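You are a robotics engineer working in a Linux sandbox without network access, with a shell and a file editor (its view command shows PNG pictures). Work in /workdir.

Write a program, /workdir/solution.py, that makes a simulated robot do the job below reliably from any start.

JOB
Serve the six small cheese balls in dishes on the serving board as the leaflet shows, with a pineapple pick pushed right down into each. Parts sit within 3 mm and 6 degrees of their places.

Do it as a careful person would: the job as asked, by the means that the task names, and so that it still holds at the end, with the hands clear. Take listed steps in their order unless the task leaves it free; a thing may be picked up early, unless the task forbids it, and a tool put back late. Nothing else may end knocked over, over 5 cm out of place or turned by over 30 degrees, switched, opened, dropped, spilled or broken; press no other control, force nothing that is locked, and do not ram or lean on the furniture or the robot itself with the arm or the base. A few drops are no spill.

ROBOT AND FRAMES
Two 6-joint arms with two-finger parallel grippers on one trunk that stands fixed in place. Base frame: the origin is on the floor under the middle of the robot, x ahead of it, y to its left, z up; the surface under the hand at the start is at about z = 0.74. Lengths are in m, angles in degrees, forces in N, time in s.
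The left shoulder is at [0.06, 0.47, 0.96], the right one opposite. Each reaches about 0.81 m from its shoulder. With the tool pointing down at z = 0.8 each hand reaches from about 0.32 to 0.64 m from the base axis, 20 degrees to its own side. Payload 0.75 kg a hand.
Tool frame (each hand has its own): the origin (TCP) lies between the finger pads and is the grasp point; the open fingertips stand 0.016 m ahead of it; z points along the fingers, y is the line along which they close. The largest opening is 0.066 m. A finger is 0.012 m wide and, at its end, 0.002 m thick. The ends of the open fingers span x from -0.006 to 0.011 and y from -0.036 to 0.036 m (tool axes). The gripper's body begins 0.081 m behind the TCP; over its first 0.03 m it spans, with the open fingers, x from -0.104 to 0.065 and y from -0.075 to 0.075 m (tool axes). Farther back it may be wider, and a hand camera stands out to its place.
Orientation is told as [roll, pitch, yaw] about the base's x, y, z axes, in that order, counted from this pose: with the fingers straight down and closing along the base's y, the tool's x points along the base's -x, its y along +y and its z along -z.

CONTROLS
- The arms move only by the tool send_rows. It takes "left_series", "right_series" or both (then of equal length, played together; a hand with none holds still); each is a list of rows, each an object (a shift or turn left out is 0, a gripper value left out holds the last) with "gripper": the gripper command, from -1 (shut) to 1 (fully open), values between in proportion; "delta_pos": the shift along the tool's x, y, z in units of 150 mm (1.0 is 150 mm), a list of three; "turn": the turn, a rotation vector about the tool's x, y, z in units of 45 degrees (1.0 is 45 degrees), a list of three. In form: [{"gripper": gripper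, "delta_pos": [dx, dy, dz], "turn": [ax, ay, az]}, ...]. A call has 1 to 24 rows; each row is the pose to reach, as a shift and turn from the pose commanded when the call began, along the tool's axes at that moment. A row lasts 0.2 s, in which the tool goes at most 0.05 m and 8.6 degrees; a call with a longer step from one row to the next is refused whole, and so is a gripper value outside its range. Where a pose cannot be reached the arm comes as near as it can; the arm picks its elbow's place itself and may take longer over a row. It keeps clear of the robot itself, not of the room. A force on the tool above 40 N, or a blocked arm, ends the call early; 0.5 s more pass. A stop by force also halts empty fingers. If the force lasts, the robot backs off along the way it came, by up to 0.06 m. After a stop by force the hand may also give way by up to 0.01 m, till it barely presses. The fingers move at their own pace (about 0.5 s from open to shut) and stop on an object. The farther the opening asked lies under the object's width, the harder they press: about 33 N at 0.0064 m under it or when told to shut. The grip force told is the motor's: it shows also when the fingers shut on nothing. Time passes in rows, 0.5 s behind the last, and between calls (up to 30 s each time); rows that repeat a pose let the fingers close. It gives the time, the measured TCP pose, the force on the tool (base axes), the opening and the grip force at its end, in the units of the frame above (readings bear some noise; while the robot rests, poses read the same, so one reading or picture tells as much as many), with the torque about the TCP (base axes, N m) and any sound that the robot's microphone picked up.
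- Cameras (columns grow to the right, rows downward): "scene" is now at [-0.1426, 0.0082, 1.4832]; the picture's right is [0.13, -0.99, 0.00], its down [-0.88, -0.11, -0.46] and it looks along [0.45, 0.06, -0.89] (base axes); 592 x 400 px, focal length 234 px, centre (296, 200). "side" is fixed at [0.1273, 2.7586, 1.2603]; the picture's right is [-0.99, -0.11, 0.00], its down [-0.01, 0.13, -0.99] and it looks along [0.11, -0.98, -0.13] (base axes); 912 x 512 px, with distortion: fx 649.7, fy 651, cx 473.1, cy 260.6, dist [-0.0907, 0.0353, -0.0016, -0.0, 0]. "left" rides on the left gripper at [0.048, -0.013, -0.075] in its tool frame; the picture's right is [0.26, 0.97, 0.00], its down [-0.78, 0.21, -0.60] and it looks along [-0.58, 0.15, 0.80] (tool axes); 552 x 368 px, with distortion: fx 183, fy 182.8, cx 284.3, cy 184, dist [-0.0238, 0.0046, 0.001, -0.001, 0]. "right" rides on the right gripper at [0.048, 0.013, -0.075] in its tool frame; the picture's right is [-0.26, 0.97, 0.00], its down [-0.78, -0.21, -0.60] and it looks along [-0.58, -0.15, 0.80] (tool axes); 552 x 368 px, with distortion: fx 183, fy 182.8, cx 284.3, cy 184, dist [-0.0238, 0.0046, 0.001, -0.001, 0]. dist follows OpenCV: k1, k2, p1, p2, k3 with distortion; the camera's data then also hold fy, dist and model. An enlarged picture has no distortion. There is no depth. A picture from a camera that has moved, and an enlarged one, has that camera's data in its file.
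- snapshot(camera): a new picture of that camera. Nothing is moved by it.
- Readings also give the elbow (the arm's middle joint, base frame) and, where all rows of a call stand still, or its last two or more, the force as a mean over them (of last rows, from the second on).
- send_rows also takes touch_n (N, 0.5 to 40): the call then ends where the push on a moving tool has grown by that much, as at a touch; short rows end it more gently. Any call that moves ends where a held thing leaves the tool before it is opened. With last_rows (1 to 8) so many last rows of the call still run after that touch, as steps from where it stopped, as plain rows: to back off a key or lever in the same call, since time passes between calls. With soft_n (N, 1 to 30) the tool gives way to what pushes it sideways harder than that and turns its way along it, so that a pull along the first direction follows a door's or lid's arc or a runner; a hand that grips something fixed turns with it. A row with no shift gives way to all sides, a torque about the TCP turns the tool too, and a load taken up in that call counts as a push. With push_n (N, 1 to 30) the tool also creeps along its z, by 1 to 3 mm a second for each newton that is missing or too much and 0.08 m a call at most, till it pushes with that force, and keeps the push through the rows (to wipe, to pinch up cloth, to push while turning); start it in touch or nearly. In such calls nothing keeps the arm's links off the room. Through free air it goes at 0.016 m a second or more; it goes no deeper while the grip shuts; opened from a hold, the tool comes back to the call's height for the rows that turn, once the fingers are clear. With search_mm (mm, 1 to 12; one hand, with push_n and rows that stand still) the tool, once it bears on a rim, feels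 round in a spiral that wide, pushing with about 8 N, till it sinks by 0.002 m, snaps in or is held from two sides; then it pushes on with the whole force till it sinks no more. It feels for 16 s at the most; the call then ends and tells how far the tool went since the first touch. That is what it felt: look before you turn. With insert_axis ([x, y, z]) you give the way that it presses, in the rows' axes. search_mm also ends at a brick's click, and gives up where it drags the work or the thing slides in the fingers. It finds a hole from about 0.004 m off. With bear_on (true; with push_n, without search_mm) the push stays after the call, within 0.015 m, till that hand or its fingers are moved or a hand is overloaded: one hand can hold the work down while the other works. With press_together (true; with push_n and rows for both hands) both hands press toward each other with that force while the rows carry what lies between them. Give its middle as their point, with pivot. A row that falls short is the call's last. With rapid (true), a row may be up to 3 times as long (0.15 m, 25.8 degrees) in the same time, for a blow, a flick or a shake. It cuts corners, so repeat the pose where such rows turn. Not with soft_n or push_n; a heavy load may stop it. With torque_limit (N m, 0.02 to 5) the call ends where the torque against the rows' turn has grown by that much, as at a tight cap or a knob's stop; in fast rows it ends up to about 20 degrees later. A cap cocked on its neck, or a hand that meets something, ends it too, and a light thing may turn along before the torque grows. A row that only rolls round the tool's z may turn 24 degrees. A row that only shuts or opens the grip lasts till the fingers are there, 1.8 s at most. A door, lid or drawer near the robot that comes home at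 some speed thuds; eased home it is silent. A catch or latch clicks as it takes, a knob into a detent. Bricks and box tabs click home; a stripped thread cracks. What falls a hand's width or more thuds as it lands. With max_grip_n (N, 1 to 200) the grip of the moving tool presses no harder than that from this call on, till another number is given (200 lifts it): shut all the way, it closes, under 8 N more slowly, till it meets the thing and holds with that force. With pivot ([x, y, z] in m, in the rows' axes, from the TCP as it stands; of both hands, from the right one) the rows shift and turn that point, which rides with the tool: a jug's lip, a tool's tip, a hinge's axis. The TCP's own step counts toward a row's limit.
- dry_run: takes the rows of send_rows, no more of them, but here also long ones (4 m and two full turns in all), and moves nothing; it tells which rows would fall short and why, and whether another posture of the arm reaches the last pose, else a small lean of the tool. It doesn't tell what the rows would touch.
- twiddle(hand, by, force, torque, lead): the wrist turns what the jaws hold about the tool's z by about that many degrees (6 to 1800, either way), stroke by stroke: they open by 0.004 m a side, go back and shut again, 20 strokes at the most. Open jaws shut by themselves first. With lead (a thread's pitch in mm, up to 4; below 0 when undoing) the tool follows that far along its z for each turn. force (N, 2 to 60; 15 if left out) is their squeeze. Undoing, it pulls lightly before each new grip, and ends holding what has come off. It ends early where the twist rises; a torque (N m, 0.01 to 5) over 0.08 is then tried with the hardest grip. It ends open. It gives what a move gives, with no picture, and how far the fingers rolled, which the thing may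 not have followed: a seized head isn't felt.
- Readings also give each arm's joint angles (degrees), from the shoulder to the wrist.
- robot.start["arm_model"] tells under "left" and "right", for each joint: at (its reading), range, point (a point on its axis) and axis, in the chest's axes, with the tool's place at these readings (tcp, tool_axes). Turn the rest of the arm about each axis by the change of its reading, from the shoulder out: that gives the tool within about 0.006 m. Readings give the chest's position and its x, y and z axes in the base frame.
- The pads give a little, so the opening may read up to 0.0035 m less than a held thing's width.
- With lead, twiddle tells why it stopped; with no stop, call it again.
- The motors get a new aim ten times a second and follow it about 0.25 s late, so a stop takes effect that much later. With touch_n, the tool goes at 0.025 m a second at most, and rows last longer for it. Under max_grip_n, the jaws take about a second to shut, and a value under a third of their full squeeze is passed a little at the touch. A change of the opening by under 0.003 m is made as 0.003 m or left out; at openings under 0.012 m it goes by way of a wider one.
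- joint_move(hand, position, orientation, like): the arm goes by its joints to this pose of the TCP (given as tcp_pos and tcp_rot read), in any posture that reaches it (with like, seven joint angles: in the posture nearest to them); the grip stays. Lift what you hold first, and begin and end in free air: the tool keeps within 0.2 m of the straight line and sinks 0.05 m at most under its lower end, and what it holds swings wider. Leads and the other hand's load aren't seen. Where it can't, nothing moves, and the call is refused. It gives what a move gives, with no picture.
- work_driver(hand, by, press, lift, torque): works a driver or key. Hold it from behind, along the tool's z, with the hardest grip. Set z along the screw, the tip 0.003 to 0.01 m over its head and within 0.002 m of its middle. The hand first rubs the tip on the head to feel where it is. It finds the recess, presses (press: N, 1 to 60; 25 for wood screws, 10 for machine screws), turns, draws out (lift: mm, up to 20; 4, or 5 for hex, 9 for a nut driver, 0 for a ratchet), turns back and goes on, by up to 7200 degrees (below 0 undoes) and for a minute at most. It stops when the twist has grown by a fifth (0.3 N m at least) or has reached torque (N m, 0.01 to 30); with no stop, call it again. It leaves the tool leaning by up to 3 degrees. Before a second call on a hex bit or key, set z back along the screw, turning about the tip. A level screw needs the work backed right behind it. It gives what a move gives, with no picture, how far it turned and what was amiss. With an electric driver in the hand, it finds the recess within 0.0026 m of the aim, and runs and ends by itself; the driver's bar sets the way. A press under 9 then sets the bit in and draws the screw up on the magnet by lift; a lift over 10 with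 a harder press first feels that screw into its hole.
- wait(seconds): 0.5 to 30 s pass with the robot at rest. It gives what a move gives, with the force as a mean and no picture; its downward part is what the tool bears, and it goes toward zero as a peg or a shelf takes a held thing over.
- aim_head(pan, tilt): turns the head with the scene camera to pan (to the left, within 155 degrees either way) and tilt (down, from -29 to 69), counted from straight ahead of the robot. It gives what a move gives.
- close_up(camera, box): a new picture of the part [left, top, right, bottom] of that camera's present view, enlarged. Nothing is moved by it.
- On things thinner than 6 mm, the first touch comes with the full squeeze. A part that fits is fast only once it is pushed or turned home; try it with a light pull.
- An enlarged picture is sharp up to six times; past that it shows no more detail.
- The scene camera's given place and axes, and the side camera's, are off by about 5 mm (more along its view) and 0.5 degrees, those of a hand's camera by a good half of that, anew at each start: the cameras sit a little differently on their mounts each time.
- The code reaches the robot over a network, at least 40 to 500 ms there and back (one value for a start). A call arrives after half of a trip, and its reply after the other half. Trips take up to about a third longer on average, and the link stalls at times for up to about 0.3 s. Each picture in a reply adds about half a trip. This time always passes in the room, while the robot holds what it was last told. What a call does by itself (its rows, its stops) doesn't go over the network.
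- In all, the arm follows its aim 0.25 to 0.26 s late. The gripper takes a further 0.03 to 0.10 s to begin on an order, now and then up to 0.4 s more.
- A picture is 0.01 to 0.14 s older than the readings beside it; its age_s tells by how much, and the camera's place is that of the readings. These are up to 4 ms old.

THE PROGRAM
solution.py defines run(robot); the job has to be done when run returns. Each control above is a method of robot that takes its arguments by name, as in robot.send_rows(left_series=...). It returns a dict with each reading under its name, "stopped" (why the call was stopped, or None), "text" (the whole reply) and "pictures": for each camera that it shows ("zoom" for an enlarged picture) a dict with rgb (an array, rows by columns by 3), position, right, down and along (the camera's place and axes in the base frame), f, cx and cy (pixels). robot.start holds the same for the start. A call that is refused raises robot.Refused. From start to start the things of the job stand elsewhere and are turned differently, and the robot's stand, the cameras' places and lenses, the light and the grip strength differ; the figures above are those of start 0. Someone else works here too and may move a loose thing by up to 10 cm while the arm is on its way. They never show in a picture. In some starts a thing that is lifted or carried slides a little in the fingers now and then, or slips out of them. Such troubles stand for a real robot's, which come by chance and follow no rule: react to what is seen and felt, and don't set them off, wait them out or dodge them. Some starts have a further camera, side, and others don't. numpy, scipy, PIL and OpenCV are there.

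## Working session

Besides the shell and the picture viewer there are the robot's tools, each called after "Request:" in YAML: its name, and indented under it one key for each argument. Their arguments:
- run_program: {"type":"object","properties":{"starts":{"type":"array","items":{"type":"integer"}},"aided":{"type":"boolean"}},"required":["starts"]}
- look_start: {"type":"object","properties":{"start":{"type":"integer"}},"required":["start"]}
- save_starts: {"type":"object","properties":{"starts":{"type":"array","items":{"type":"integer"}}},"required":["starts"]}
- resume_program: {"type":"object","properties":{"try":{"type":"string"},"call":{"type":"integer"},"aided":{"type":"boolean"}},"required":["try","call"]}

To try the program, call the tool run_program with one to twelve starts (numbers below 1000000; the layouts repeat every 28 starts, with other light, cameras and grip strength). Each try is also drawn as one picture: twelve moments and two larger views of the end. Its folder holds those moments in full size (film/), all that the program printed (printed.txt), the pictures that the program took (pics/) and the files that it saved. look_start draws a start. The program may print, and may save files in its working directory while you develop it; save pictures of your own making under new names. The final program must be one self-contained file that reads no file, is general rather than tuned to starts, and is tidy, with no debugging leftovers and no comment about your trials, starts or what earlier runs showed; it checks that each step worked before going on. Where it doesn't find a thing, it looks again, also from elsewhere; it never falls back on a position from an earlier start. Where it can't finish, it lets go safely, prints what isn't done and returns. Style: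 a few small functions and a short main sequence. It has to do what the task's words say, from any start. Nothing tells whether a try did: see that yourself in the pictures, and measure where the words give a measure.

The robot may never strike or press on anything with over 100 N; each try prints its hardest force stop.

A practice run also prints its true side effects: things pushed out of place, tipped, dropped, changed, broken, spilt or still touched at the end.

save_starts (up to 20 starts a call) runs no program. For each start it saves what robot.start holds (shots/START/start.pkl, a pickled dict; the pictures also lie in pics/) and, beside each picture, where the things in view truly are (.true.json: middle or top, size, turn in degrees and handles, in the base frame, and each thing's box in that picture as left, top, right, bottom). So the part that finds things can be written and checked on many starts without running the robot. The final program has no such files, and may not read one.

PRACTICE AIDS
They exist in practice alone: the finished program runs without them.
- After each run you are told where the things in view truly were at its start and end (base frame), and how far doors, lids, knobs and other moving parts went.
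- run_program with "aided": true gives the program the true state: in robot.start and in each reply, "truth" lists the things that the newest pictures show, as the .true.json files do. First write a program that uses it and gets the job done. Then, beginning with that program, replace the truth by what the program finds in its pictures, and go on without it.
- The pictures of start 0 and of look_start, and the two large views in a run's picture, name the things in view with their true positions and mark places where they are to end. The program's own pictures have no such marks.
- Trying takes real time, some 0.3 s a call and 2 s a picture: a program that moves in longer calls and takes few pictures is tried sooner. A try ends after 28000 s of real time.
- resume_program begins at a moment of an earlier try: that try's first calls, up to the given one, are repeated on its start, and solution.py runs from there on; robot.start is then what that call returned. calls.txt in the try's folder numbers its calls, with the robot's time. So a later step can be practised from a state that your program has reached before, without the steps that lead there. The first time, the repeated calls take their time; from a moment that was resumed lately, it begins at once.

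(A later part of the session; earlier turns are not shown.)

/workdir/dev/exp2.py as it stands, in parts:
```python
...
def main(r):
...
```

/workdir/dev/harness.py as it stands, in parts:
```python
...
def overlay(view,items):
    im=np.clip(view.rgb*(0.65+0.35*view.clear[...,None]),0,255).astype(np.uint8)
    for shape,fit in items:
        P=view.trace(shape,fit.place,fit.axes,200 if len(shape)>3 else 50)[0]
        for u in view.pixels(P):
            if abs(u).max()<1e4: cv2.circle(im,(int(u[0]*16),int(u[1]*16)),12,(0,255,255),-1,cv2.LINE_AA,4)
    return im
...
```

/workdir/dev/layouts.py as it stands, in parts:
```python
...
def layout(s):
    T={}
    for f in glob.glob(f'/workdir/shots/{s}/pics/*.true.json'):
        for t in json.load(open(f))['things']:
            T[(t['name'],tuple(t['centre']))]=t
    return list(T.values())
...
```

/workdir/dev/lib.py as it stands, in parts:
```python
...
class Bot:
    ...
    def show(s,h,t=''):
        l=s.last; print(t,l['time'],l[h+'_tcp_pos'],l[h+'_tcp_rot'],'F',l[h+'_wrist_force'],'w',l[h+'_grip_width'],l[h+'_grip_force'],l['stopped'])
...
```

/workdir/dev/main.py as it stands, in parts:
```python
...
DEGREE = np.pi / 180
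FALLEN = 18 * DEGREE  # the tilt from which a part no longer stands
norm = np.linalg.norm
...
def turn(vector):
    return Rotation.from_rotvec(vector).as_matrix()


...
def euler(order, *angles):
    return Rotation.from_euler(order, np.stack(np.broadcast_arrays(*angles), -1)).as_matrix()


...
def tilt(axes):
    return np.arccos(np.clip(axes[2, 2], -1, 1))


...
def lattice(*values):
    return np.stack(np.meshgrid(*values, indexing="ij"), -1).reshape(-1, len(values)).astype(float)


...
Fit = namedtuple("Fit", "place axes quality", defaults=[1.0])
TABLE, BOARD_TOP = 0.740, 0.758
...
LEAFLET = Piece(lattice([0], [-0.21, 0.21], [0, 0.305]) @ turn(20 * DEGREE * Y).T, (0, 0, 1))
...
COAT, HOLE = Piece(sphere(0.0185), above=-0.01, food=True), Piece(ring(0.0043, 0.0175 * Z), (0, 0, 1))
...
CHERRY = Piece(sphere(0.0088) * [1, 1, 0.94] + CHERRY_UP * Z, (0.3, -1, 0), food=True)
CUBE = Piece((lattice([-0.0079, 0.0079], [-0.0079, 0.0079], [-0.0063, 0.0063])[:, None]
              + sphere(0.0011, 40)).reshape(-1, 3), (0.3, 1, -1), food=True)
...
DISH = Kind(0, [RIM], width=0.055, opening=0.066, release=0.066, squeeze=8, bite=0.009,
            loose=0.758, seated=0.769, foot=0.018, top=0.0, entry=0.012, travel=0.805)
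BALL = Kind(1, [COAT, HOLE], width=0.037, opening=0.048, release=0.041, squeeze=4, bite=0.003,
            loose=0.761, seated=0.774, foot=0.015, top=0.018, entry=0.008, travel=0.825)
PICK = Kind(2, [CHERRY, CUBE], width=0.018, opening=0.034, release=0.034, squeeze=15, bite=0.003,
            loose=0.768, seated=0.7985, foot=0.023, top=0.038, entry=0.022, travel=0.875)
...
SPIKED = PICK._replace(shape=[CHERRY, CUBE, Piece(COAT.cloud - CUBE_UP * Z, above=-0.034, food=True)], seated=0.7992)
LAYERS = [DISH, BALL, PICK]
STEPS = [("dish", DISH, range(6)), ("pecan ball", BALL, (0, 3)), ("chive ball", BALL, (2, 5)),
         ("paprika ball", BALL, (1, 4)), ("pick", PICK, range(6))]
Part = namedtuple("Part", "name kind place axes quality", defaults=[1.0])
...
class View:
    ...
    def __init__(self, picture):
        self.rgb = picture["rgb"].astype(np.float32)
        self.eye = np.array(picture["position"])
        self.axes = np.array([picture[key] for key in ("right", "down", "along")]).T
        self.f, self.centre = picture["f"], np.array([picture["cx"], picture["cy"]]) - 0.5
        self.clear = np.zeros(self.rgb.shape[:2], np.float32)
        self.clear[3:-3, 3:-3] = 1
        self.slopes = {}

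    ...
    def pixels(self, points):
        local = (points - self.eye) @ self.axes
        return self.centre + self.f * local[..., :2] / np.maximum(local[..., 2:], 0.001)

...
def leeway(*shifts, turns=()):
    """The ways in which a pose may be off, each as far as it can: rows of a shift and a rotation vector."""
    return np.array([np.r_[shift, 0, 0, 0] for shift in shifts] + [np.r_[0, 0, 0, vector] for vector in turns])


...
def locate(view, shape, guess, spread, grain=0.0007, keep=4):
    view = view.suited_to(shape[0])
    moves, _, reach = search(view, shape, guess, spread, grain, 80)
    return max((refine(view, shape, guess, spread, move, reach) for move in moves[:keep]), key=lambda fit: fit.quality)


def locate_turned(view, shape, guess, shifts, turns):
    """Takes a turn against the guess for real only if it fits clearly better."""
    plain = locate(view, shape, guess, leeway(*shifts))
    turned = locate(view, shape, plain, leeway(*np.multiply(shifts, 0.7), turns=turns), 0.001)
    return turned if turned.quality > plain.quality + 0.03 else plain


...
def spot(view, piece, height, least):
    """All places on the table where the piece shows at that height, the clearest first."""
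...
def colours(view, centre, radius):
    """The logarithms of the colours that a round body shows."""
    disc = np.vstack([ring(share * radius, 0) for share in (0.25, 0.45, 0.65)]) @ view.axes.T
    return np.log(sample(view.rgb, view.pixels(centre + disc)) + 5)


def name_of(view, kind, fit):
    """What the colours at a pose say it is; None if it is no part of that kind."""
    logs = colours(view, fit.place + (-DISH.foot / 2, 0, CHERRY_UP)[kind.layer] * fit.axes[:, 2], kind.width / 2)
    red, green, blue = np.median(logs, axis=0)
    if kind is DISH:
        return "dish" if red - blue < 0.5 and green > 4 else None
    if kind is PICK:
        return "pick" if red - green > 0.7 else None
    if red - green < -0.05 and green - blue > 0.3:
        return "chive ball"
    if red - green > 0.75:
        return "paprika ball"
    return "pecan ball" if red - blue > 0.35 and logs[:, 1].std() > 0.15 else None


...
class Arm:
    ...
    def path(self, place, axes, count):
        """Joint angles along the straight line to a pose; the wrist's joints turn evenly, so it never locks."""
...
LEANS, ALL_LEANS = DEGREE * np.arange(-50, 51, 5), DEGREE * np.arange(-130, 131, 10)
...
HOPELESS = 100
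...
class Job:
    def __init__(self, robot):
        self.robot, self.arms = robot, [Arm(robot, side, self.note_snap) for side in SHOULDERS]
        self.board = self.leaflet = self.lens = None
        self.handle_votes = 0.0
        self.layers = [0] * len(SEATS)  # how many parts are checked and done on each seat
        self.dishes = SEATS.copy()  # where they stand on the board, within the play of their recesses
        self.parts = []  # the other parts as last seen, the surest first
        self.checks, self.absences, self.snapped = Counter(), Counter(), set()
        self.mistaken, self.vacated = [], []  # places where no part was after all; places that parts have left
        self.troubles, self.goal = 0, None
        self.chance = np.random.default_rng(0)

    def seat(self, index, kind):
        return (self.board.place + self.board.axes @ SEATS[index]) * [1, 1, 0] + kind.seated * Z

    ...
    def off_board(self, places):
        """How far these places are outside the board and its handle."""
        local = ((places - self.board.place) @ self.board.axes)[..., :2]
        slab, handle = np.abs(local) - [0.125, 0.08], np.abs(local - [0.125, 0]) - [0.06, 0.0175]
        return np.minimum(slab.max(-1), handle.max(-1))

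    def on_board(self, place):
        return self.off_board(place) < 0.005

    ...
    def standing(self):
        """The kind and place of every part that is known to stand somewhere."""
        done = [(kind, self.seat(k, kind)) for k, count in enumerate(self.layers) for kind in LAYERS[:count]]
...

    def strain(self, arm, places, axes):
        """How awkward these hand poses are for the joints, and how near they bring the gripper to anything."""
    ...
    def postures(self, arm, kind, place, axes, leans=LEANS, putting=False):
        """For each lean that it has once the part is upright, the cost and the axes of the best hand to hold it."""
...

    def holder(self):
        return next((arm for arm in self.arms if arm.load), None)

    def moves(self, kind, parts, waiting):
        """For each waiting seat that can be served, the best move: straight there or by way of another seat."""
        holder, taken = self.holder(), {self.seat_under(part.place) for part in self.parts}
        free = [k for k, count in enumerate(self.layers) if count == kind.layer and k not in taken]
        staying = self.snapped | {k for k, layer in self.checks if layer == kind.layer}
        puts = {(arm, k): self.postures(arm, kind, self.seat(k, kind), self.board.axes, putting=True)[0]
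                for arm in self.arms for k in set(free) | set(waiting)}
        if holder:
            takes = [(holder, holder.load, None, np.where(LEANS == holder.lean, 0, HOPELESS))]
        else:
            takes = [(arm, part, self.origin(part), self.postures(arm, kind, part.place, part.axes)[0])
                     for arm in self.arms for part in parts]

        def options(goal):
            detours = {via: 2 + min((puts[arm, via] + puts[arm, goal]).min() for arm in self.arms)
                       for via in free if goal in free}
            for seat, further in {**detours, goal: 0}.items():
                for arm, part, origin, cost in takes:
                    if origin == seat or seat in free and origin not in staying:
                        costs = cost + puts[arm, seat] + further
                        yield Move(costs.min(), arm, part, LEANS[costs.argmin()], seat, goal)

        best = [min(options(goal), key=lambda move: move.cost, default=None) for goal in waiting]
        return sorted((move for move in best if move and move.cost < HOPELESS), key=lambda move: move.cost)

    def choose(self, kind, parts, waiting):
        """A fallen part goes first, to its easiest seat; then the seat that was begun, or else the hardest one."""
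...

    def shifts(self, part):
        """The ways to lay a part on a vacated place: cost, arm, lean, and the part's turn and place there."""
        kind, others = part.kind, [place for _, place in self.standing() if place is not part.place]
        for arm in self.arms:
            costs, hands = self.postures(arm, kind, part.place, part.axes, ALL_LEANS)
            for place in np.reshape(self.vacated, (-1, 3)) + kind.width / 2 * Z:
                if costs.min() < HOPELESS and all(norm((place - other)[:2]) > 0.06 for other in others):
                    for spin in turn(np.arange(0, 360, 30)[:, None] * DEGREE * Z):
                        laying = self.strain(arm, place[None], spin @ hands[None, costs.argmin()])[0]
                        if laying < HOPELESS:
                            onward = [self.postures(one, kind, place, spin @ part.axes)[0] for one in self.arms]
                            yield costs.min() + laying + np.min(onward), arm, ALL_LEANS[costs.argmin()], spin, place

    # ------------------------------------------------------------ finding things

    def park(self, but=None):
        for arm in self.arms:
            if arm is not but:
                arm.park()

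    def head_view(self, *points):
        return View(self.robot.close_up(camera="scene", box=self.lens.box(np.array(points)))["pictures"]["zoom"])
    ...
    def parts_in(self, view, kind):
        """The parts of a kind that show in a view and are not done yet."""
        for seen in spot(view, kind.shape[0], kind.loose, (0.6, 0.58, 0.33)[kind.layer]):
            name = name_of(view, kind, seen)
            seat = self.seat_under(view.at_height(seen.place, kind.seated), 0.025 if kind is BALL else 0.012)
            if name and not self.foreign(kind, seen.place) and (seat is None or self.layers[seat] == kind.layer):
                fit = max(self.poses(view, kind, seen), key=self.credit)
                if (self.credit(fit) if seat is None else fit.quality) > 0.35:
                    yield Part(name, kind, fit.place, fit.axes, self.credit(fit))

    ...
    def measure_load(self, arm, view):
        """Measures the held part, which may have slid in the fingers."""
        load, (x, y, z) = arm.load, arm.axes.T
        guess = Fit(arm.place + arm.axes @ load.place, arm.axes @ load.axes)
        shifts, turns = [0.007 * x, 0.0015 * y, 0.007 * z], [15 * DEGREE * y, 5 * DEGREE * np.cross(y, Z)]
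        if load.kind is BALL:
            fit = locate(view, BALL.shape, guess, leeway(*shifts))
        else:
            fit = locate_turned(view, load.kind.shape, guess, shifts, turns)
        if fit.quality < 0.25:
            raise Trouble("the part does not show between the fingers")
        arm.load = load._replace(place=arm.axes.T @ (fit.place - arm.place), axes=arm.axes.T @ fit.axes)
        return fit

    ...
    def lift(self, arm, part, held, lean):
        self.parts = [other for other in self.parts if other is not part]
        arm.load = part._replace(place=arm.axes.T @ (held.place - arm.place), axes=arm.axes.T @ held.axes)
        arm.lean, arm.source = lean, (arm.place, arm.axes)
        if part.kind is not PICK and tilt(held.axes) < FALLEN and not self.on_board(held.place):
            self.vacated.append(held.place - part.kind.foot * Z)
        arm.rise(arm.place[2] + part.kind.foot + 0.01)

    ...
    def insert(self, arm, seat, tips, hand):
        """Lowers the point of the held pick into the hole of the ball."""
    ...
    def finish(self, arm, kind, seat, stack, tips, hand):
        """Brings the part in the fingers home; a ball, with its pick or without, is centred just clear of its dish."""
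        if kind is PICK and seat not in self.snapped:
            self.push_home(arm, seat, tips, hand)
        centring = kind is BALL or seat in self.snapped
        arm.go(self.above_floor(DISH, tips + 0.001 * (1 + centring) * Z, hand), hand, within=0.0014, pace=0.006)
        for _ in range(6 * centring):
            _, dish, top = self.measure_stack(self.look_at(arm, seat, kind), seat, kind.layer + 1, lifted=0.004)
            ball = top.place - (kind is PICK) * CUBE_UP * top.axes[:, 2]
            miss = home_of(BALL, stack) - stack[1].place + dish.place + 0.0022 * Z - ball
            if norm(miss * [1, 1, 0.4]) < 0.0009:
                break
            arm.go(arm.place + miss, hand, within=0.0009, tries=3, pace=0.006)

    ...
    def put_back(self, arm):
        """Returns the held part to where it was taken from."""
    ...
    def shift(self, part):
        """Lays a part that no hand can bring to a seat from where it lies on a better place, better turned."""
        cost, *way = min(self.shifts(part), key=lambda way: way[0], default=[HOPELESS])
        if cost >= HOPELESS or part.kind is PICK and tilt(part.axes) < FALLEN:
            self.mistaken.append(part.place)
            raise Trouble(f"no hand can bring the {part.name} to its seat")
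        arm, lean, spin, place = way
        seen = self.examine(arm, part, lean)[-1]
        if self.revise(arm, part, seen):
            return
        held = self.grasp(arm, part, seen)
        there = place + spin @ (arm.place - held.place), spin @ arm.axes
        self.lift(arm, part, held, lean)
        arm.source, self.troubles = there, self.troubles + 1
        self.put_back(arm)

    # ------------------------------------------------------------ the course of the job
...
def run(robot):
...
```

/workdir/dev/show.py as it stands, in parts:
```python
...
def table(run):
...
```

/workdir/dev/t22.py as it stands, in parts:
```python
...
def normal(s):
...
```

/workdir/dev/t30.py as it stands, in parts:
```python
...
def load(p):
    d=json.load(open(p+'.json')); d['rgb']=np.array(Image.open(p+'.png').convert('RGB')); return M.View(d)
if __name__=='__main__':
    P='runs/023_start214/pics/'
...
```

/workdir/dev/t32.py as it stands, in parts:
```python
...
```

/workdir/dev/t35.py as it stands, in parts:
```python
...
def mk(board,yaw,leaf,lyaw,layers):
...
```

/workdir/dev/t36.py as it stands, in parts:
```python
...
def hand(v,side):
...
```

View /workdir/pics/m.png

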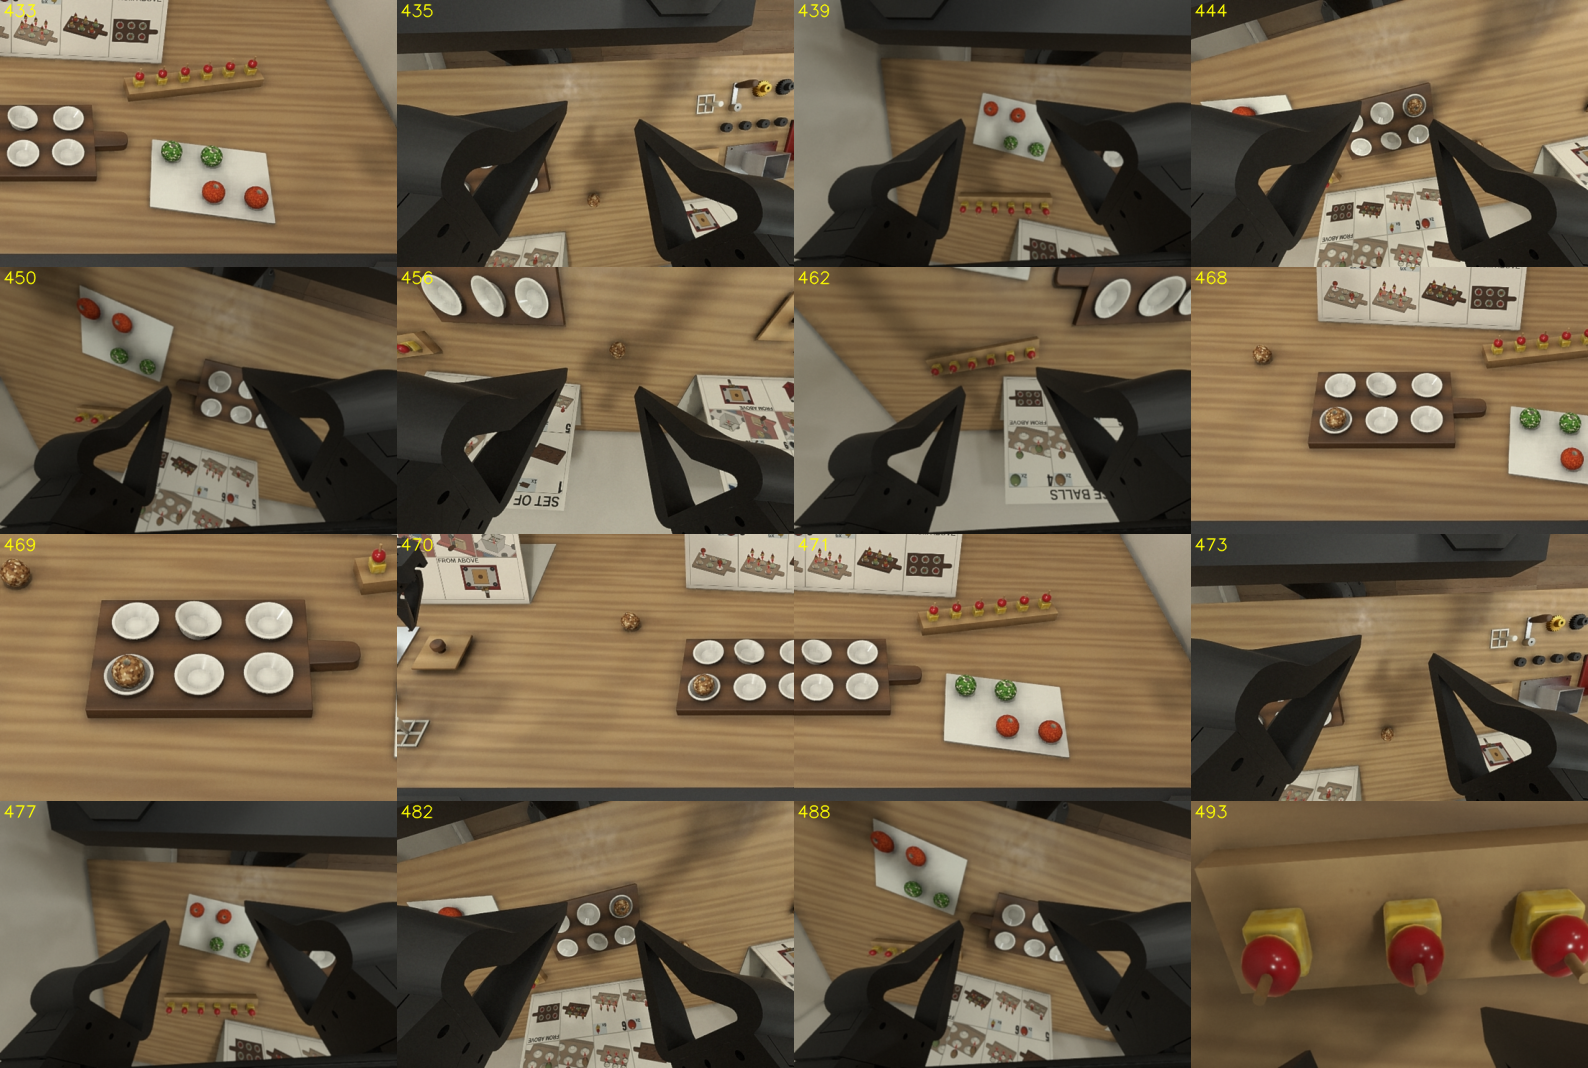

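```bash
cd /workdir; cat > dev/t45.py <<'E'
import sys; sys.path.insert(0,'/workdir/dev')
import numpy as np, show, main as M, cv2, harness as H
from main import *
from t30 import load
np.set_printoptions(suppress=True,precision=2,linewidth=190)
T=show.table('028_start281'); ims=[]
for n in (470,432,394,378,456,435):
    v=load(T[n][:-4])
    for name,piece in(('food',COAT),('raw',COAT._replace(food=False)),('dark',COAT._replace(food=False,tint=(-1,-1,-1)))):
        F=spot(v,piece,BALL.loose,0.35)
        print(n,name,[(round(float(f.quality),2),(f.place[:2]*1e3).round().astype(int).tolist(),(name_of(v,BALL,f) or '-')[:3]) for f in F if name_of(v,BALL,f)][:6])
        if name=='food':
            u=v.pixels(np.array([.55,.27,.76])); ims.append(cv2.resize(cv2.getRectSubPix(H.overlay(v,[([COAT],f) for f in F]),(120,120),tuple(map(float,u))),None,fx=2,fy=2))
cv2.imwrite('pics/m.png',np.hstack(ims)[...,::-1])
E
python3 dev/t45.py
```

```text
470 food [(0.8, [394, 125], 'pec'), (0.52, [677, 615], 'pec'), (0.48, [542, 279], 'pec'), (0.41, [710, 129], 'pec')]
470 raw [(0.69, [392, 119], 'pec'), (0.57, [541, 279], 'pec'), (0.55, [677, 615], 'pec'), (0.41, [710, 129], 'pec'), (0.39, [475, 601], 'pec'), (0.37, [345, 149], 'pec')]
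470 dark [(0.6, [392, 119], 'pec'), (0.45, [544, 280], 'pec')]
432 food [(0.8, [394, 125], 'pec'), (0.52, [677, 615], 'pec'), (0.5, [541, 279], 'pec'), (0.42, [710, 129], 'pec')]
432 raw [(0.63, [392, 132], 'pec'), (0.55, [676, 615], 'pec'), (0.52, [541, 278], 'pec'), (0.41, [710, 129], 'pec'), (0.38, [474, 601], 'pec')]
432 dark [(0.58, [392, 119], 'pec'), (0.44, [544, 280], 'pec')]
394 food [(0.8, [394, 125], 'pec'), (0.52, [677, 615], 'pec'), (0.48, [542, 279], 'pec'), (0.43, [710, 129], 'pec')]
394 raw [(0.68, [392, 119], 'pec'), (0.55, [677, 615], 'pec'), (0.52, [541, 278], 'pec'), (0.43, [710, 129], 'pec'), (0.37, [806, 565], 'pec'), (0.37, [474, 601], 'pec')]
394 dark [(0.59, [392, 119], 'pec'), (0.45, [544, 280], 'pec'), (0.37, [806, 565], 'pec')]
378 food [(0.8, [394, 125], 'pec'), (0.52, [677, 615], 'pec'), (0.49, [542, 279], 'pec'), (0.41, [710, 129], 'pec'), (0.35, [805, 560], 'pec')]
378 raw [(0.68, [392, 119], 'pec'), (0.54, [676, 615], 'pec'), (0.53, [541, 278], 'pec'), (0.41, [710, 129], 'pec'), (0.37, [474, 601], 'pec')]
378 dark [(0.6, [392, 119], 'pec'), (0.45, [544, 280], 'pec')]
456 food [(0.7, [650, 608], 'pec'), (0.59, [588, -246], 'pec'), (0.5, [551, 279], 'pec'), (0.46, [839, 178], 'pec'), (0.45, [439, -125], 'pec')]
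456 raw [(0.72, [650, 608], 'pec'), (0.59, [588, -246], 'pec'), (0.51, [651, -310], 'pec'), (0.51, [439, -125], 'pec'), (0.49, [547, 287], 'pec'), (0.44, [583, -207], 'pec')]
456 dark [(0.61, [652, 608], 'pec'), (0.52, [581, -267], 'pap'), (0.51, [439, -125], 'pec')]
435 food [(0.61, [654, 614], 'pec'), (0.55, [426, 609], 'pec'), (0.46, [550, 285], 'pec'), (0.42, [315, 577], 'pec'), (0.37, [256, -122], 'pec')]
435 raw [(0.68, [427, 609], 'pec'), (0.64, [652, 613], 'pec'), (0.51, [315, 577], 'pec'), (0.49, [543, 286], 'pec'), (0.37, [188, 161], 'pec')]
435 dark [(0.49, [543, 286], 'pec')]
```

```bash
cd /workdir; cat > dev/t46.py <<'E'
import sys; sys.path.insert(0,'/workdir/dev')
import numpy as np, show, main as M, cv2, harness as H, glob, json, pickle
from main import *
from t30 import load
from multiprocessing import Pool
def one(run):
    T=show.table(run); ns=sorted(T); out=[]
    head=[n for n in ns if json.load(open(T[n][:-4]+'.json'))['position'][2]>1.3]
    v0=load(T[head[0]][:-4]); leaf=locate(v0,[LEAFLET],Fit(np.array([0.67,0.02,TABLE]),LEVEL),leeway(0.15*X,0.1*Y,turns=[12*DEGREE*Z]),0.008)
    S=[n for n in head if all(n-k in head for k in(1,2,3)) and n+1 not in head]
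    if run[:3]!='027': S=S[1:3]
    else: S=S[1:6]
    for s in S:
        for n in(s-1,s):
            v=load(T[n][:-4])
            for f in spot(v,COAT,BALL.loose,0.38):
                name=name_of(v,BALL,f); a,b,_=(f.place-leaf.place)@leaf.axes
                if name and not(a>0 and abs(b)<.22+.2*a or abs(f.place[1])>.555):
                    u=v.pixels(f.place); out.append((run,n,name,float(f.quality),f.place,cv2.getRectSubPix(v.rgb.astype(np.uint8),(48,48),tuple(map(float,u))),colours(v,f.place,BALL.width/2)))
    return out
if __name__=='__main__':
    runs=[r.split('/')[-1] for r in sorted(glob.glob('runs/02[378]_*'))]
    with Pool(2) as p: D=sum(p.map(one,runs,1),[])
    pickle.dump(D,open('dev/cands.pkl','wb'))
    L=sorted([d for d in D if d[3]<0.6],key=lambda d:-d[3]); print(len(runs),len(D),len(L)); ims=[]
    for d in L[:264]:
        im=cv2.resize(d[5],(64,64)); cv2.putText(im,'%s%d'%(d[2][:2],d[3]*100),(1,10),0,0.35,(0,255,255),1,cv2.LINE_AA); ims.append(im)
    ims+=[0*ims[0]]*(-len(ims)%22)
    cv2.imwrite('pics/m.png',np.vstack([np.hstack(ims[i:i+22]) for i in range(0,len(ims),22)])[...,::-1])
E
timeout 570 python3 dev/t46.py
```

```text
32 760 90
```

View /workdir/pics/m.png

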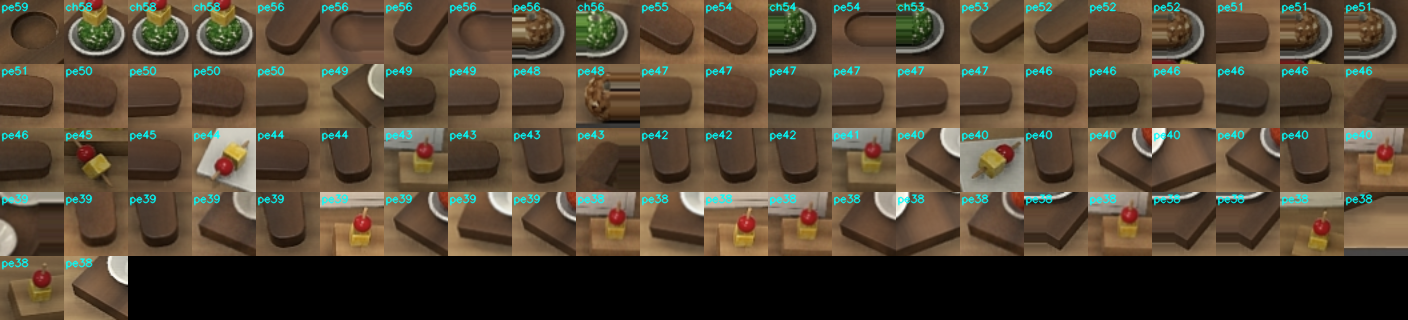

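```bash
cd /workdir; cat > dev/t47.py <<'E'
import sys; sys.path.insert(0,'/workdir/dev')
import numpy as np, pickle, show, cv2
from main import *
from t30 import load
np.set_printoptions(suppress=True,precision=3,linewidth=190)
D=[d for d in pickle.load(open('dev/cands.pkl','rb')) if d[2][:2]=='pe']
def speck(logs,k): g=logs[:,1].reshape(3,-1); return np.median(abs(g-np.roll(g,k,1)))
def speck2(logs,k): g=logs[:,1].reshape(3,-1); return np.median(abs(2*g-np.roll(g,k,1)-np.roll(g,-k,1)))/2
for f in(speck,speck2):
  for k in(3,5,8):
    hi=np.array([f(d[6],k) for d in D if d[3]>0.6]); lo=np.array([f(d[6],k) for d in D if d[3]<0.6]); print(f.__name__,k,'strong',np.quantile(hi,[0,.02,.05,.1,.5]),'weak',np.quantile(lo,[.5,.8,.9,.95,1]))
T=show.table('028_start281')
for n in(470,456,435):
    v=load(T[n][:-4]); print(n,[(round(float(f.quality),2),(f.place[:2]*1e3).round().astype(int).tolist(),round(float(speck2(colours(v,f.place,.0185),5)),3)) for f in spot(v,COAT,BALL.loose,0.4) if name_of(v,BALL,f)=='pecan ball'])
L=sorted(D,key=lambda d:speck2(d[6],5)); ims=[]
for d in L[:154]:
    im=cv2.resize(d[5],(64,64)); cv2.putText(im,'q%d s%d'%(d[3]*100,speck2(d[6],5)*1e3),(1,10),0,0.35,(0,255,255),1,cv2.LINE_AA); ims.append(im)
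cv2.imwrite('pics/m.png',np.vstack([np.hstack(ims[i:i+22]) for i in range(0,len(ims),22)])[...,::-1])
E
python3 dev/t47.py
```

```text
speck 3 strong [0.02  0.063 0.114 0.124 0.164] weak [0.022 0.058 0.11  0.129 0.177]
speck 5 strong [0.031 0.097 0.159 0.174 0.219] weak [0.03  0.09  0.166 0.203 0.259]
speck 8 strong [0.042 0.128 0.185 0.2   0.245] weak [0.04  0.117 0.223 0.297 0.337]
speck2 3 strong [0.011 0.049 0.077 0.086 0.12 ] weak [0.015 0.041 0.073 0.106 0.147]
speck2 5 strong [0.018 0.078 0.123 0.134 0.175] weak [0.021 0.075 0.15  0.189 0.246]
speck2 8 strong [0.035 0.116 0.163 0.171 0.212] weak [0.03  0.115 0.219 0.247 0.494]
470 [(0.8, [394, 125], 0.133), (0.52, [677, 615], 0.019), (0.48, [542, 279], 0.161), (0.41, [710, 129], 0.113)]
456 [(0.7, [650, 608], 0.042), (0.59, [588, -246], 0.096), (0.5, [551, 279], 0.108), (0.46, [839, 178], 0.043), (0.45, [439, -125], 0.02)]
435 [(0.61, [654, 614], 0.026), (0.55, [426, 609], 0.012), (0.46, [550, 285], 0.107), (0.42, [315, 577], 0.128)]
```

View /workdir/pics/m.png

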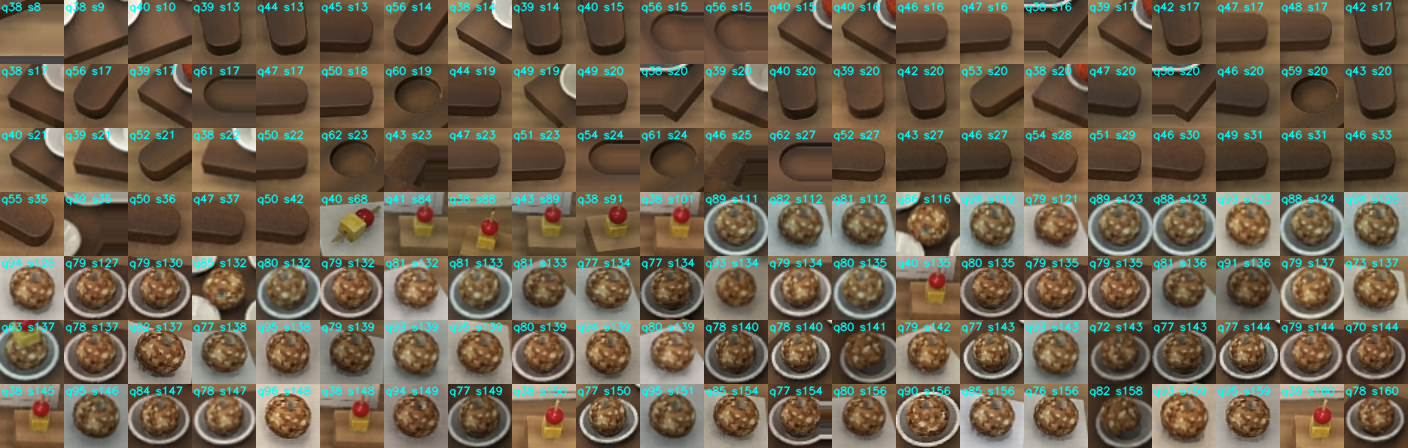

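```bash
cd /workdir; cat dev/layouts.py | head -20; cat > dev/t48.py <<'E'
import sys; sys.path.insert(0,'/workdir/dev')
import numpy as np, show, main as M, time
from main import *
from t30 import load
from t35 import mk
from layouts import layout
np.set_printoptions(suppress=True,precision=0,linewidth=190)
L=layout(20)
for t in L: print(t['name'],np.array(t['centre'])*1e3,t['yaw'])
E
python3 dev/t48.py
```

```text
import json,glob,pickle,os,numpy as np
def layout(s):
    T={}
    for f in glob.glob(f'/workdir/shots/{s}/pics/*.true.json'):
        for t in json.load(open(f))['things']:
            T[(t['name'],tuple(t['centre']))]=t
    return list(T.values())
if __name__=='__main__':
  names=set()
  for s in range(28):
    L=layout(s); names|={(t['name'],tuple(t['size'])) for t in L}
    g=lambda n:[t for t in L if n in t['name']]
    b=g('serving board')[0]; a=np.radians(b['yaw']); c=np.array(b['centre'][:2])-0.03*np.array([np.cos(a),np.sin(a)])
    print(s,'B',c.round(2),b['yaw'],'D',' '.join('%d,%d'%(t['centre'][0]*100,t['centre'][1]*100) for t in sorted(g('dish'),key=lambda t:t['centre'])),'| balls',len(g('cheese ball')),np.mean([t['centre'][:2] for t in g('cheese ball')],0).round(2),'| picks',len(g('pineapple pick')),np.mean([t['centre'][:2] for t in g('pineapple pick')],0).round(2), [(t['name'][:8],t['centre'][:2],t['yaw']) for t in g('leaflet')])
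  print(names)
serving board [486.  53. 749.] 133.0
tasting dish [366. 434. 749.] 146.0
pecan cheese ball [ 367. -214.  762.] -92.0
tasting dish [375. 338. 749.] 171.0
chive cheese ball [ 439. -217.  762.] -92.0
tasting dish [580. 393. 749.] 163.0
paprika cheese ball [ 364. -282.  762.] -92.0
tasting dish [500. 295. 749.] -90.0
paprika cheese ball [ 361. -350.  762.] -92.0
tasting dish [779. 367. 749.] 112.0
pecan cheese ball [ 433. -353.  762.] -92.0
tasting dish [598. 306. 749.] 78.0
chive cheese ball [ 436. -285.  762.] -92.0
pineapple pick [ 605. -219.  775.] -109.0
pineapple pick [ 591. -262.  775.] -109.0
pineapple pick [ 576. -304.  775.] -109.0
```

```bash
cd /workdir; cat > dev/t48.py <<'E'
import sys; sys.path.insert(0,'/workdir/dev')
import numpy as np, show, main as M, time
from main import *
from t30 import load
from t35 import mk
from layouts import layout
np.set_printoptions(suppress=True,precision=0,linewidth=190)
def setup(s):
    L=layout(s); g=lambda n:[t for t in L if n in t['name']]
    b=g('serving board')[0]; a=np.radians(b['yaw']); c=np.array(b['centre'][:2])-0.03*np.array([np.cos(a),np.sin(a)])
    j=mk([*c,.758],b['yaw'],[.68,.05,.74],0,[3]*6); j.vacated=[np.r_[t['centre'][:2],.74] for t in g('dish')]+[np.r_[t['centre'][:2],.746] for t in g('cheese ball')]
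    return j
if __name__=='__main__':
  j=setup(20); T=show.table('028_start300'); v0=load(T[4][:-4]); j.leaflet=locate(v0,[LEAFLET],Fit(np.array([0.67,0.02,TABLE]),LEVEL),leeway(0.15*X,0.1*Y,turns=[12*DEGREE*Z]),0.008); print(j.leaflet.place*1e3)
  for k in range(6):
    j.layers=[3]*6; j.layers[k]=2; print(k,j.seat(k,PICK)*1e3)
    for a in j.arms: print('   ',a.side,j.postures(a,PICK,j.seat(k,PICK),j.board.axes,putting=True)[0].clip(0,999))
E
python3 dev/t48.py
```

```text
[673. -61. 740.]
0 [587.  -0. 798.]
    left [190. 172. 156. 148. 473. 464. 456. 352. 348. 345. 342. 340. 339. 339. 340. 342. 429. 105.   3.   7. 115.]
    right [ 42.  36.  32. 133. 465. 466. 456. 452. 348. 345. 342. 340. 339. 339. 340. 342. 428.   3.   2.   5. 108.]
1 [532. -52. 798.]
    left [161. 171. 156. 146. 459. 464. 456. 451. 348. 344. 341. 340. 339. 338. 339. 342. 224. 103.   3.   7. 212.]
    right [ 38.  34.  29.  25. 121. 118. 116. 116. 231. 341. 339. 337. 118.   1.   0.   0.   0.   1.   4. 104. 106.]
2 [534.  57. 798.]
    left [ 38.  34.  29.  25. 121. 118. 116. 116. 229. 341. 339. 337. 118.   1.   0.   0.   1. 101.   4. 104. 106.]
    right [152. 147. 139. 138. 474. 464. 457. 452. 348. 345. 342. 340. 339. 339. 340. 342. 435.   4.   3.   5.  10.]
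3 [479.   5. 798.]
    left [ 38.  33.  29.  25. 121. 118. 115. 115. 223. 341. 339. 337. 111.   1.   0.   0.   1. 101.   5. 104. 106.]
    right [ 39.  34.  29.  25. 122. 118. 116. 118. 333. 341. 339. 337. 220.   2.   0.   0.   0.   1.   4. 104. 106.]
4 [481. 114. 798.]
    left [37. 33. 28. 24. 20. 17. 13. 11.  8.  5.  3.  2.  1.  0.  0.  0.  1.  2.  3.  5.  9.]
    right [ 42.  37.  37. 353. 474. 465. 457. 452. 348. 345. 342. 340. 339. 339. 340. 343. 447. 432.   4.   5.   8.]
5 [425.  62. 798.]
    left [38. 33. 28. 24. 20. 17. 13. 11.  8.  5.  3.  2.  1.  0.  0.  0.  1.  2.  4.  5.  7.]
    right [ 39.  34.  29.  25.  30. 119. 119. 233. 345. 342. 339. 337. 337. 117.   1.   0.   0.   1.   3.   5.   8.]
```

```bash
cd /workdir; python3 - <<'E'
p='dev/main.py'; s=open(p).read()
def rep(a,b):
    global s
    assert s.count(a)==1,(s.count(a),a); s=s.replace(a,b)
# held pick
rep("""LAYERS = [DISH, BALL, PICK]
""","""HELD_PICK = [CHERRY._replace(tint=(1, -0.75, 0)), CUBE]  # in the hand's shade, an edge of the cube is not the cherry's
LAYERS = [DISH, BALL, PICK]
""")
rep("""def locate_turned(view, shape, guess, shifts, turns):
    \"\"\"Takes a turn against the guess for real only if it fits clearly better.\"\"\"""","""def locate_turned(view, shape, guess, shifts, turns, gain=0.03):
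    \"\"\"Takes a turn against the guess for real only if it fits better by that gain.\"\"\"""")
rep("plain.quality + 0.03 else plain","plain.quality + gain else plain")
rep("""        if load.kind is BALL:
            fit = locate(view, BALL.shape, guess, leeway(*shifts))
        else:
            fit = locate_turned(view, load.kind.shape, guess, shifts, turns)
""","""        if load.kind is DISH:
            fit = locate_turned(view, DISH.shape, guess, shifts, turns)
        elif load.kind is BALL:
            fit = locate(view, BALL.shape, guess, leeway(*shifts))
        else:
            fit = locate_turned(view, HELD_PICK, guess, shifts, turns, gain=0.08)
""")
# release height
rep("""            if norm(miss * [1, 1, 0.4]) < 0.0009:
                break
""","""            spare = arm.place[2] - 0.005 * norm(hand[:2, 2]) - dish.place[2]  # fingers opened below the rim jam in it
            miss[2] = max(miss[2], 0.002 - spare)
            if norm(miss * [1, 1, 0.4]) < 0.0009 and spare > 0.0007:
                break
""")
# pecan speckle
rep("""    return "pecan ball" if red - blue > 0.35 and logs[:, 1].std() > 0.15 else None
""","""    greens = logs[:, 1].reshape(3, -1)
    speckle = np.median(np.abs(greens - (np.roll(greens, 5, 1) + np.roll(greens, -5, 1)) / 2))
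    return "pecan ball" if red - blue > 0.35 and speckle > 0.06 else None
""")
rep("(0.6, 0.58, 0.33)[kind.layer]","(0.6, 0.42, 0.33)[kind.layer]")
# shifting
rep("""        self.mistaken, self.vacated = [], []  # places where no part was after all; places that parts have left
""","""        self.mistaken = []  # places where no part was after all
        self.vacated, self.rack = [], []  # places that dishes and balls have left; that picks have left
""")
rep("""        if part.kind is not PICK and tilt(held.axes) < FALLEN and not self.on_board(held.place):
            self.vacated.append(held.place - part.kind.foot * Z)
""","""        if tilt(held.axes) < FALLEN and not self.on_board(held.place):
            (self.rack if part.kind is PICK else self.vacated).append(held.place - part.kind.foot * Z)
""")
a=s.index("    def shifts(self, part):"); b=s.index("    # ------------------------------------------------------------ finding things")
s=s[:a]+'''    def clearings(self, part):
        """Clear places for a part: the vacated ones, and for a pick, as nothing else is left, those by the board."""
        middle = lattice(np.arange(0.28, 0.6, 0.07), np.arange(-0.12, 0.13, 0.08), [BALL.loose - BALL.foot])
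        places = self.vacated + [place for place in middle if part.kind is PICK and self.off_board(place) > 0.04]
        others = self.rack + [place for _, place in self.standing() if place is not part.place]
        return [place + part.kind.width / 2 * Z for place in places
                if all(norm((place - other)[:2]) > 0.06 for other in others)]

    def shifts(self, part):
        """The ways to lay a part on a clear place: cost, arm, lean, and the part's turn and place there."""
        kind, free = part.kind, [k for k, count in enumerate(self.layers) if count == part.kind.layer]
        puts = {arm: np.min([self.putting(arm, kind, k) for k in free], axis=0) for arm in self.arms}
        for arm in self.arms:
            costs, hands = self.postures(arm, kind, part.place, part.axes, ALL_LEANS)
            for place in self.clearings(part) if costs.min() < HOPELESS else []:
                for spin in turn(np.arange(0, 360, 30)[:, None] * DEGREE * Z):
                    laying = self.strain(arm, place[None], spin @ hands[None, costs.argmin()])[0]
                    if laying < HOPELESS:
                        onward = [self.postures(one, kind, place, spin @ part.axes)[0] + puts[one] for one in self.arms]
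                        yield costs.min() + laying + np.min(onward), arm, ALL_LEANS[costs.argmin()], spin, place

'''+s[b:]
rep("""    def holder(self):
""","""    def putting(self, arm, kind, seat):
        \"\"\"For each lean, the cost of holding a part over a seat.\"\"\"
        return self.postures(arm, kind, self.seat(seat, kind), self.board.axes, putting=True)[0]

    def holder(self):
""")
rep("""        puts = {(arm, k): self.postures(arm, kind, self.seat(k, kind), self.board.axes, putting=True)[0]
                for arm in self.arms for k in set(free) | set(waiting)}
""","""        puts = {(arm, k): self.putting(arm, kind, k) for arm in self.arms for k in set(free) | set(waiting)}
""")
rep("""        arm.source, self.troubles = there, self.troubles + 1
        self.put_back(arm)
""","""        arm.source, others = there, self.parts
        self.put_back(arm)
        self.parts, self.troubles = [part._replace(place=place, axes=spin @ held.axes)] + others, self.troubles + 1
""")
open(p,'w').write(s)
E
awk 'length>120' dev/main.py; cat > dev/t49.py <<'E'
import sys; sys.path.insert(0,'/workdir/dev')
from t48 import *
from multiprocessing import Pool
def one(s):
    j=setup(s); L=layout(s); rng=np.random.default_rng(s); P=np.array([t['centre'] for t in L if 'pineapple' in t['name']]); j.rack=list(P); out=[]
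    lf=[t for t in L if 'leaflet' in t['name']]; j.leaflet=Fit(np.array([.68,j.board.place[1]-.03,.74]),LEVEL)
    for _ in range(6):
        k=rng.integers(6); j.layers=[3]*6; j.layers[k]=2
        while True:
            u=rng.uniform(.1,.9); at=u*P.mean(0)+(1-u)*j.seat(k,PICK)+rng.normal(0,.03,3); at[2]=.749
            if j.off_board(at)>.02: break
        part=Part('pick',PICK,at,euler('ZY',rng.uniform(0,6.28),np.pi/2)); j.parts=[part]; t=time.time()
        if j.choose(PICK,[part],[k]): out.append('direct'); continue
        W=list(j.shifts(part)); c=min([w[0] for w in W],default=999); V=[w[0] for w in W if any(norm((w[4]-v)[:2])<1e-6 for v in j.vacated)]
        out.append('%s(%d|%d %.0fs)'%('shift' if c<100 else 'NONE' if W else 'UNREACH',c,min(V,default=999),time.time()-t))
    return out
if __name__=='__main__':
    with Pool(2) as p: R=p.map(one,range(0,28,2),1)
    for r in R: print(*r)
E
timeout 570 python3 dev/t49.py
```

```text
direct direct direct NONE(148|148 6s) shift(37|38 6s) shift(38|40 7s)
shift(38|38 7s) shift(42|42 8s) shift(36|36 7s) shift(35|35 7s) UNREACH(999|999 0s) shift(46|46 8s)
UNREACH(999|999 0s) shift(37|38 6s) direct direct direct direct
direct direct shift(36|37 6s) shift(38|38 6s) shift(37|37 6s) shift(37|37 6s)
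direct direct shift(36|37 9s) UNREACH(999|999 0s) UNREACH(999|999 0s) direct
direct shift(49|49 5s) shift(42|43 6s) shift(49|49 5s) direct shift(37|37 5s)
shift(38|38 6s) shift(38|38 7s) shift(38|39 7s) shift(37|37 7s) shift(37|37 7s) shift(37|37 7s)
shift(40|40 4s) direct shift(38|38 4s) shift(38|39 4s) direct direct
shift(39|39 4s) shift(40|40 5s) NONE(144|147 4s) direct shift(44|46 6s) direct
shift(43|43 5s) shift(42|42 5s) direct shift(37|39 5s) NONE(146|146 5s) shift(38|39 5s)
shift(36|37 8s) shift(37|37 8s) shift(37|141 7s) shift(37|141 7s) UNREACH(999|999 0s) direct
direct shift(37|37 5s) shift(37|38 8s) direct shift(37|38 5s) shift(37|39 7s)
direct direct shift(39|39 7s) shift(38|39 6s) shift(37|38 7s) shift(36|40 7s)
shift(38|39 5s) shift(41|41 4s) shift(40|40 4s) shift(40|40 4s) shift(41|41 4s) direct
```

```bash
cd /workdir; cat > dev/t50.py <<'E'
import sys; sys.path.insert(0,'/workdir/dev')
from t48 import *
j=setup(20); j.leaflet=Fit(np.array([.673,-.061,.74]),LEVEL); j.rack=[np.array(t['centre']) for t in layout(20) if 'pineapple' in t['name']]
j.layers=[3]*6; j.layers[1]=2
v=load(show.table('028_start300')[1083][:-4])
for at in ([.41,.16,.767],[.5,.295,.749],[.375,.338,.749]):
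  for yaw in(0,90,180,270):
    part=Part('pick',PICK,np.array(at),euler('ZY',yaw*DEGREE,np.pi/2)); j.parts=[part]
    W=sorted(j.shifts(part),key=lambda w:w[0]); V=[w[0] for w in W if any(norm((w[4]-v)[:2])<1e-6 for v in j.vacated)]
    print(at,yaw,bool(j.choose(PICK,[part],[1])),W and (round(W[0][0]),W[0][1].side,W[0][4]*1e3),round(min(V,default=999)))
E
python3 dev/t50.py
```

```text
[0.41, 0.16, 0.767] 0 False (37, 'left', array([350., -40., 755.])) 151
[0.41, 0.16, 0.767] 90 False (40, 'left', array([ 350., -120.,  755.])) 152
[0.41, 0.16, 0.767] 180 False (40, 'left', array([ 350., -120.,  755.])) 152
[0.41, 0.16, 0.767] 270 False (37, 'left', array([350., -40., 755.])) 151
[0.5, 0.295, 0.749] 0 False (37, 'left', array([350., -40., 755.])) 151
[0.5, 0.295, 0.749] 90 False (40, 'left', array([ 350., -120.,  755.])) 152
[0.5, 0.295, 0.749] 180 False (40, 'left', array([ 350., -120.,  755.])) 152
[0.5, 0.295, 0.749] 270 False (38, 'left', array([350., -40., 755.])) 152
[0.375, 0.338, 0.749] 0 False (38, 'left', array([350., -40., 755.])) 152
[0.375, 0.338, 0.749] 90 False (40, 'left', array([ 350., -120.,  755.])) 152
[0.375, 0.338, 0.749] 180 False (41, 'left', array([280., 120., 755.])) 153
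[0.375, 0.338, 0.749] 270 False (38, 'left', array([350., -40., 755.])) 152
```

```bash
cd /workdir; cat > dev/t51.py <<'E'
import sys; sys.path.insert(0,'/workdir/dev')
import numpy as np, pickle, glob, show, main_v8 as O
from main import *
from t30 import load
from collections import Counter
np.set_printoptions(suppress=True,precision=3,linewidth=190)
C=Counter(); S=[]
for d in sorted(glob.glob('runs/02[27]_*/fits.pkl')):
    run=d.split('/')[1]; T=show.table(run)
    for n,name,eye,axes,gp,ga,sp,gr,f in pickle.load(open(d,'rb')):
        if name=='coat+' and f[2]>0.35 and n in T and norm(f[0]-eye)>0.125 and f[0][2]<0.767:
            v=load(T[n][:-4]); v.eye,v.axes=eye,axes; fit=Fit(*f); a,b=O.name_of(v,O.BALL,fit),name_of(v,BALL,fit); C[a,b]+=1
            g=colours(v,fit.place,.0185)[:,1].reshape(3,-1)
            if a=='pecan ball': S.append(np.median(abs(g-(np.roll(g,5,1)+np.roll(g,-5,1))/2)))
print(C,np.quantile(S,[0,.05,.5]))
E
python3 dev/t51.py
```

```text
Counter({('chive ball', 'chive ball'): 67, ('paprika ball', 'paprika ball'): 47, ('pecan ball', 'pecan ball'): 44}) [0.118 0.124 0.149]
```

```bash
cd /workdir; cp dev/main.py dev/main_v9.py; cat > solution.py <<'E'
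import sys; sys.path.insert(0,'/workdir/dev')
import harness
def run(robot): harness.run(robot)
E
cat dev/brief.sh
```

```text
#!/bin/bash
# brief view of a run
grep -v -E '^   [0-9]+ (board|rim|coat|cherry|go|grip|fingers|leaflet)|learn|find_board|TEXT.*snap' runs/$1/out.txt | sed -E -e 's/STOPPED ([0-9]+).*/STOPPED \1/' -e 's/ [0-9]+s [0-9]+s\]/]/' -e 's/\.[0-9]? +/ /g' -e 's/misfit/m/' -e 's/choose //' -e 's/ \[[0-9, ]{16}\]//' | cut -c1-200 | awk '/\] m /{printf " %s\n",$0; next} /lean/{printf "%s",$0; next} {print "\n* "$0}' | grep -v '^$'
```

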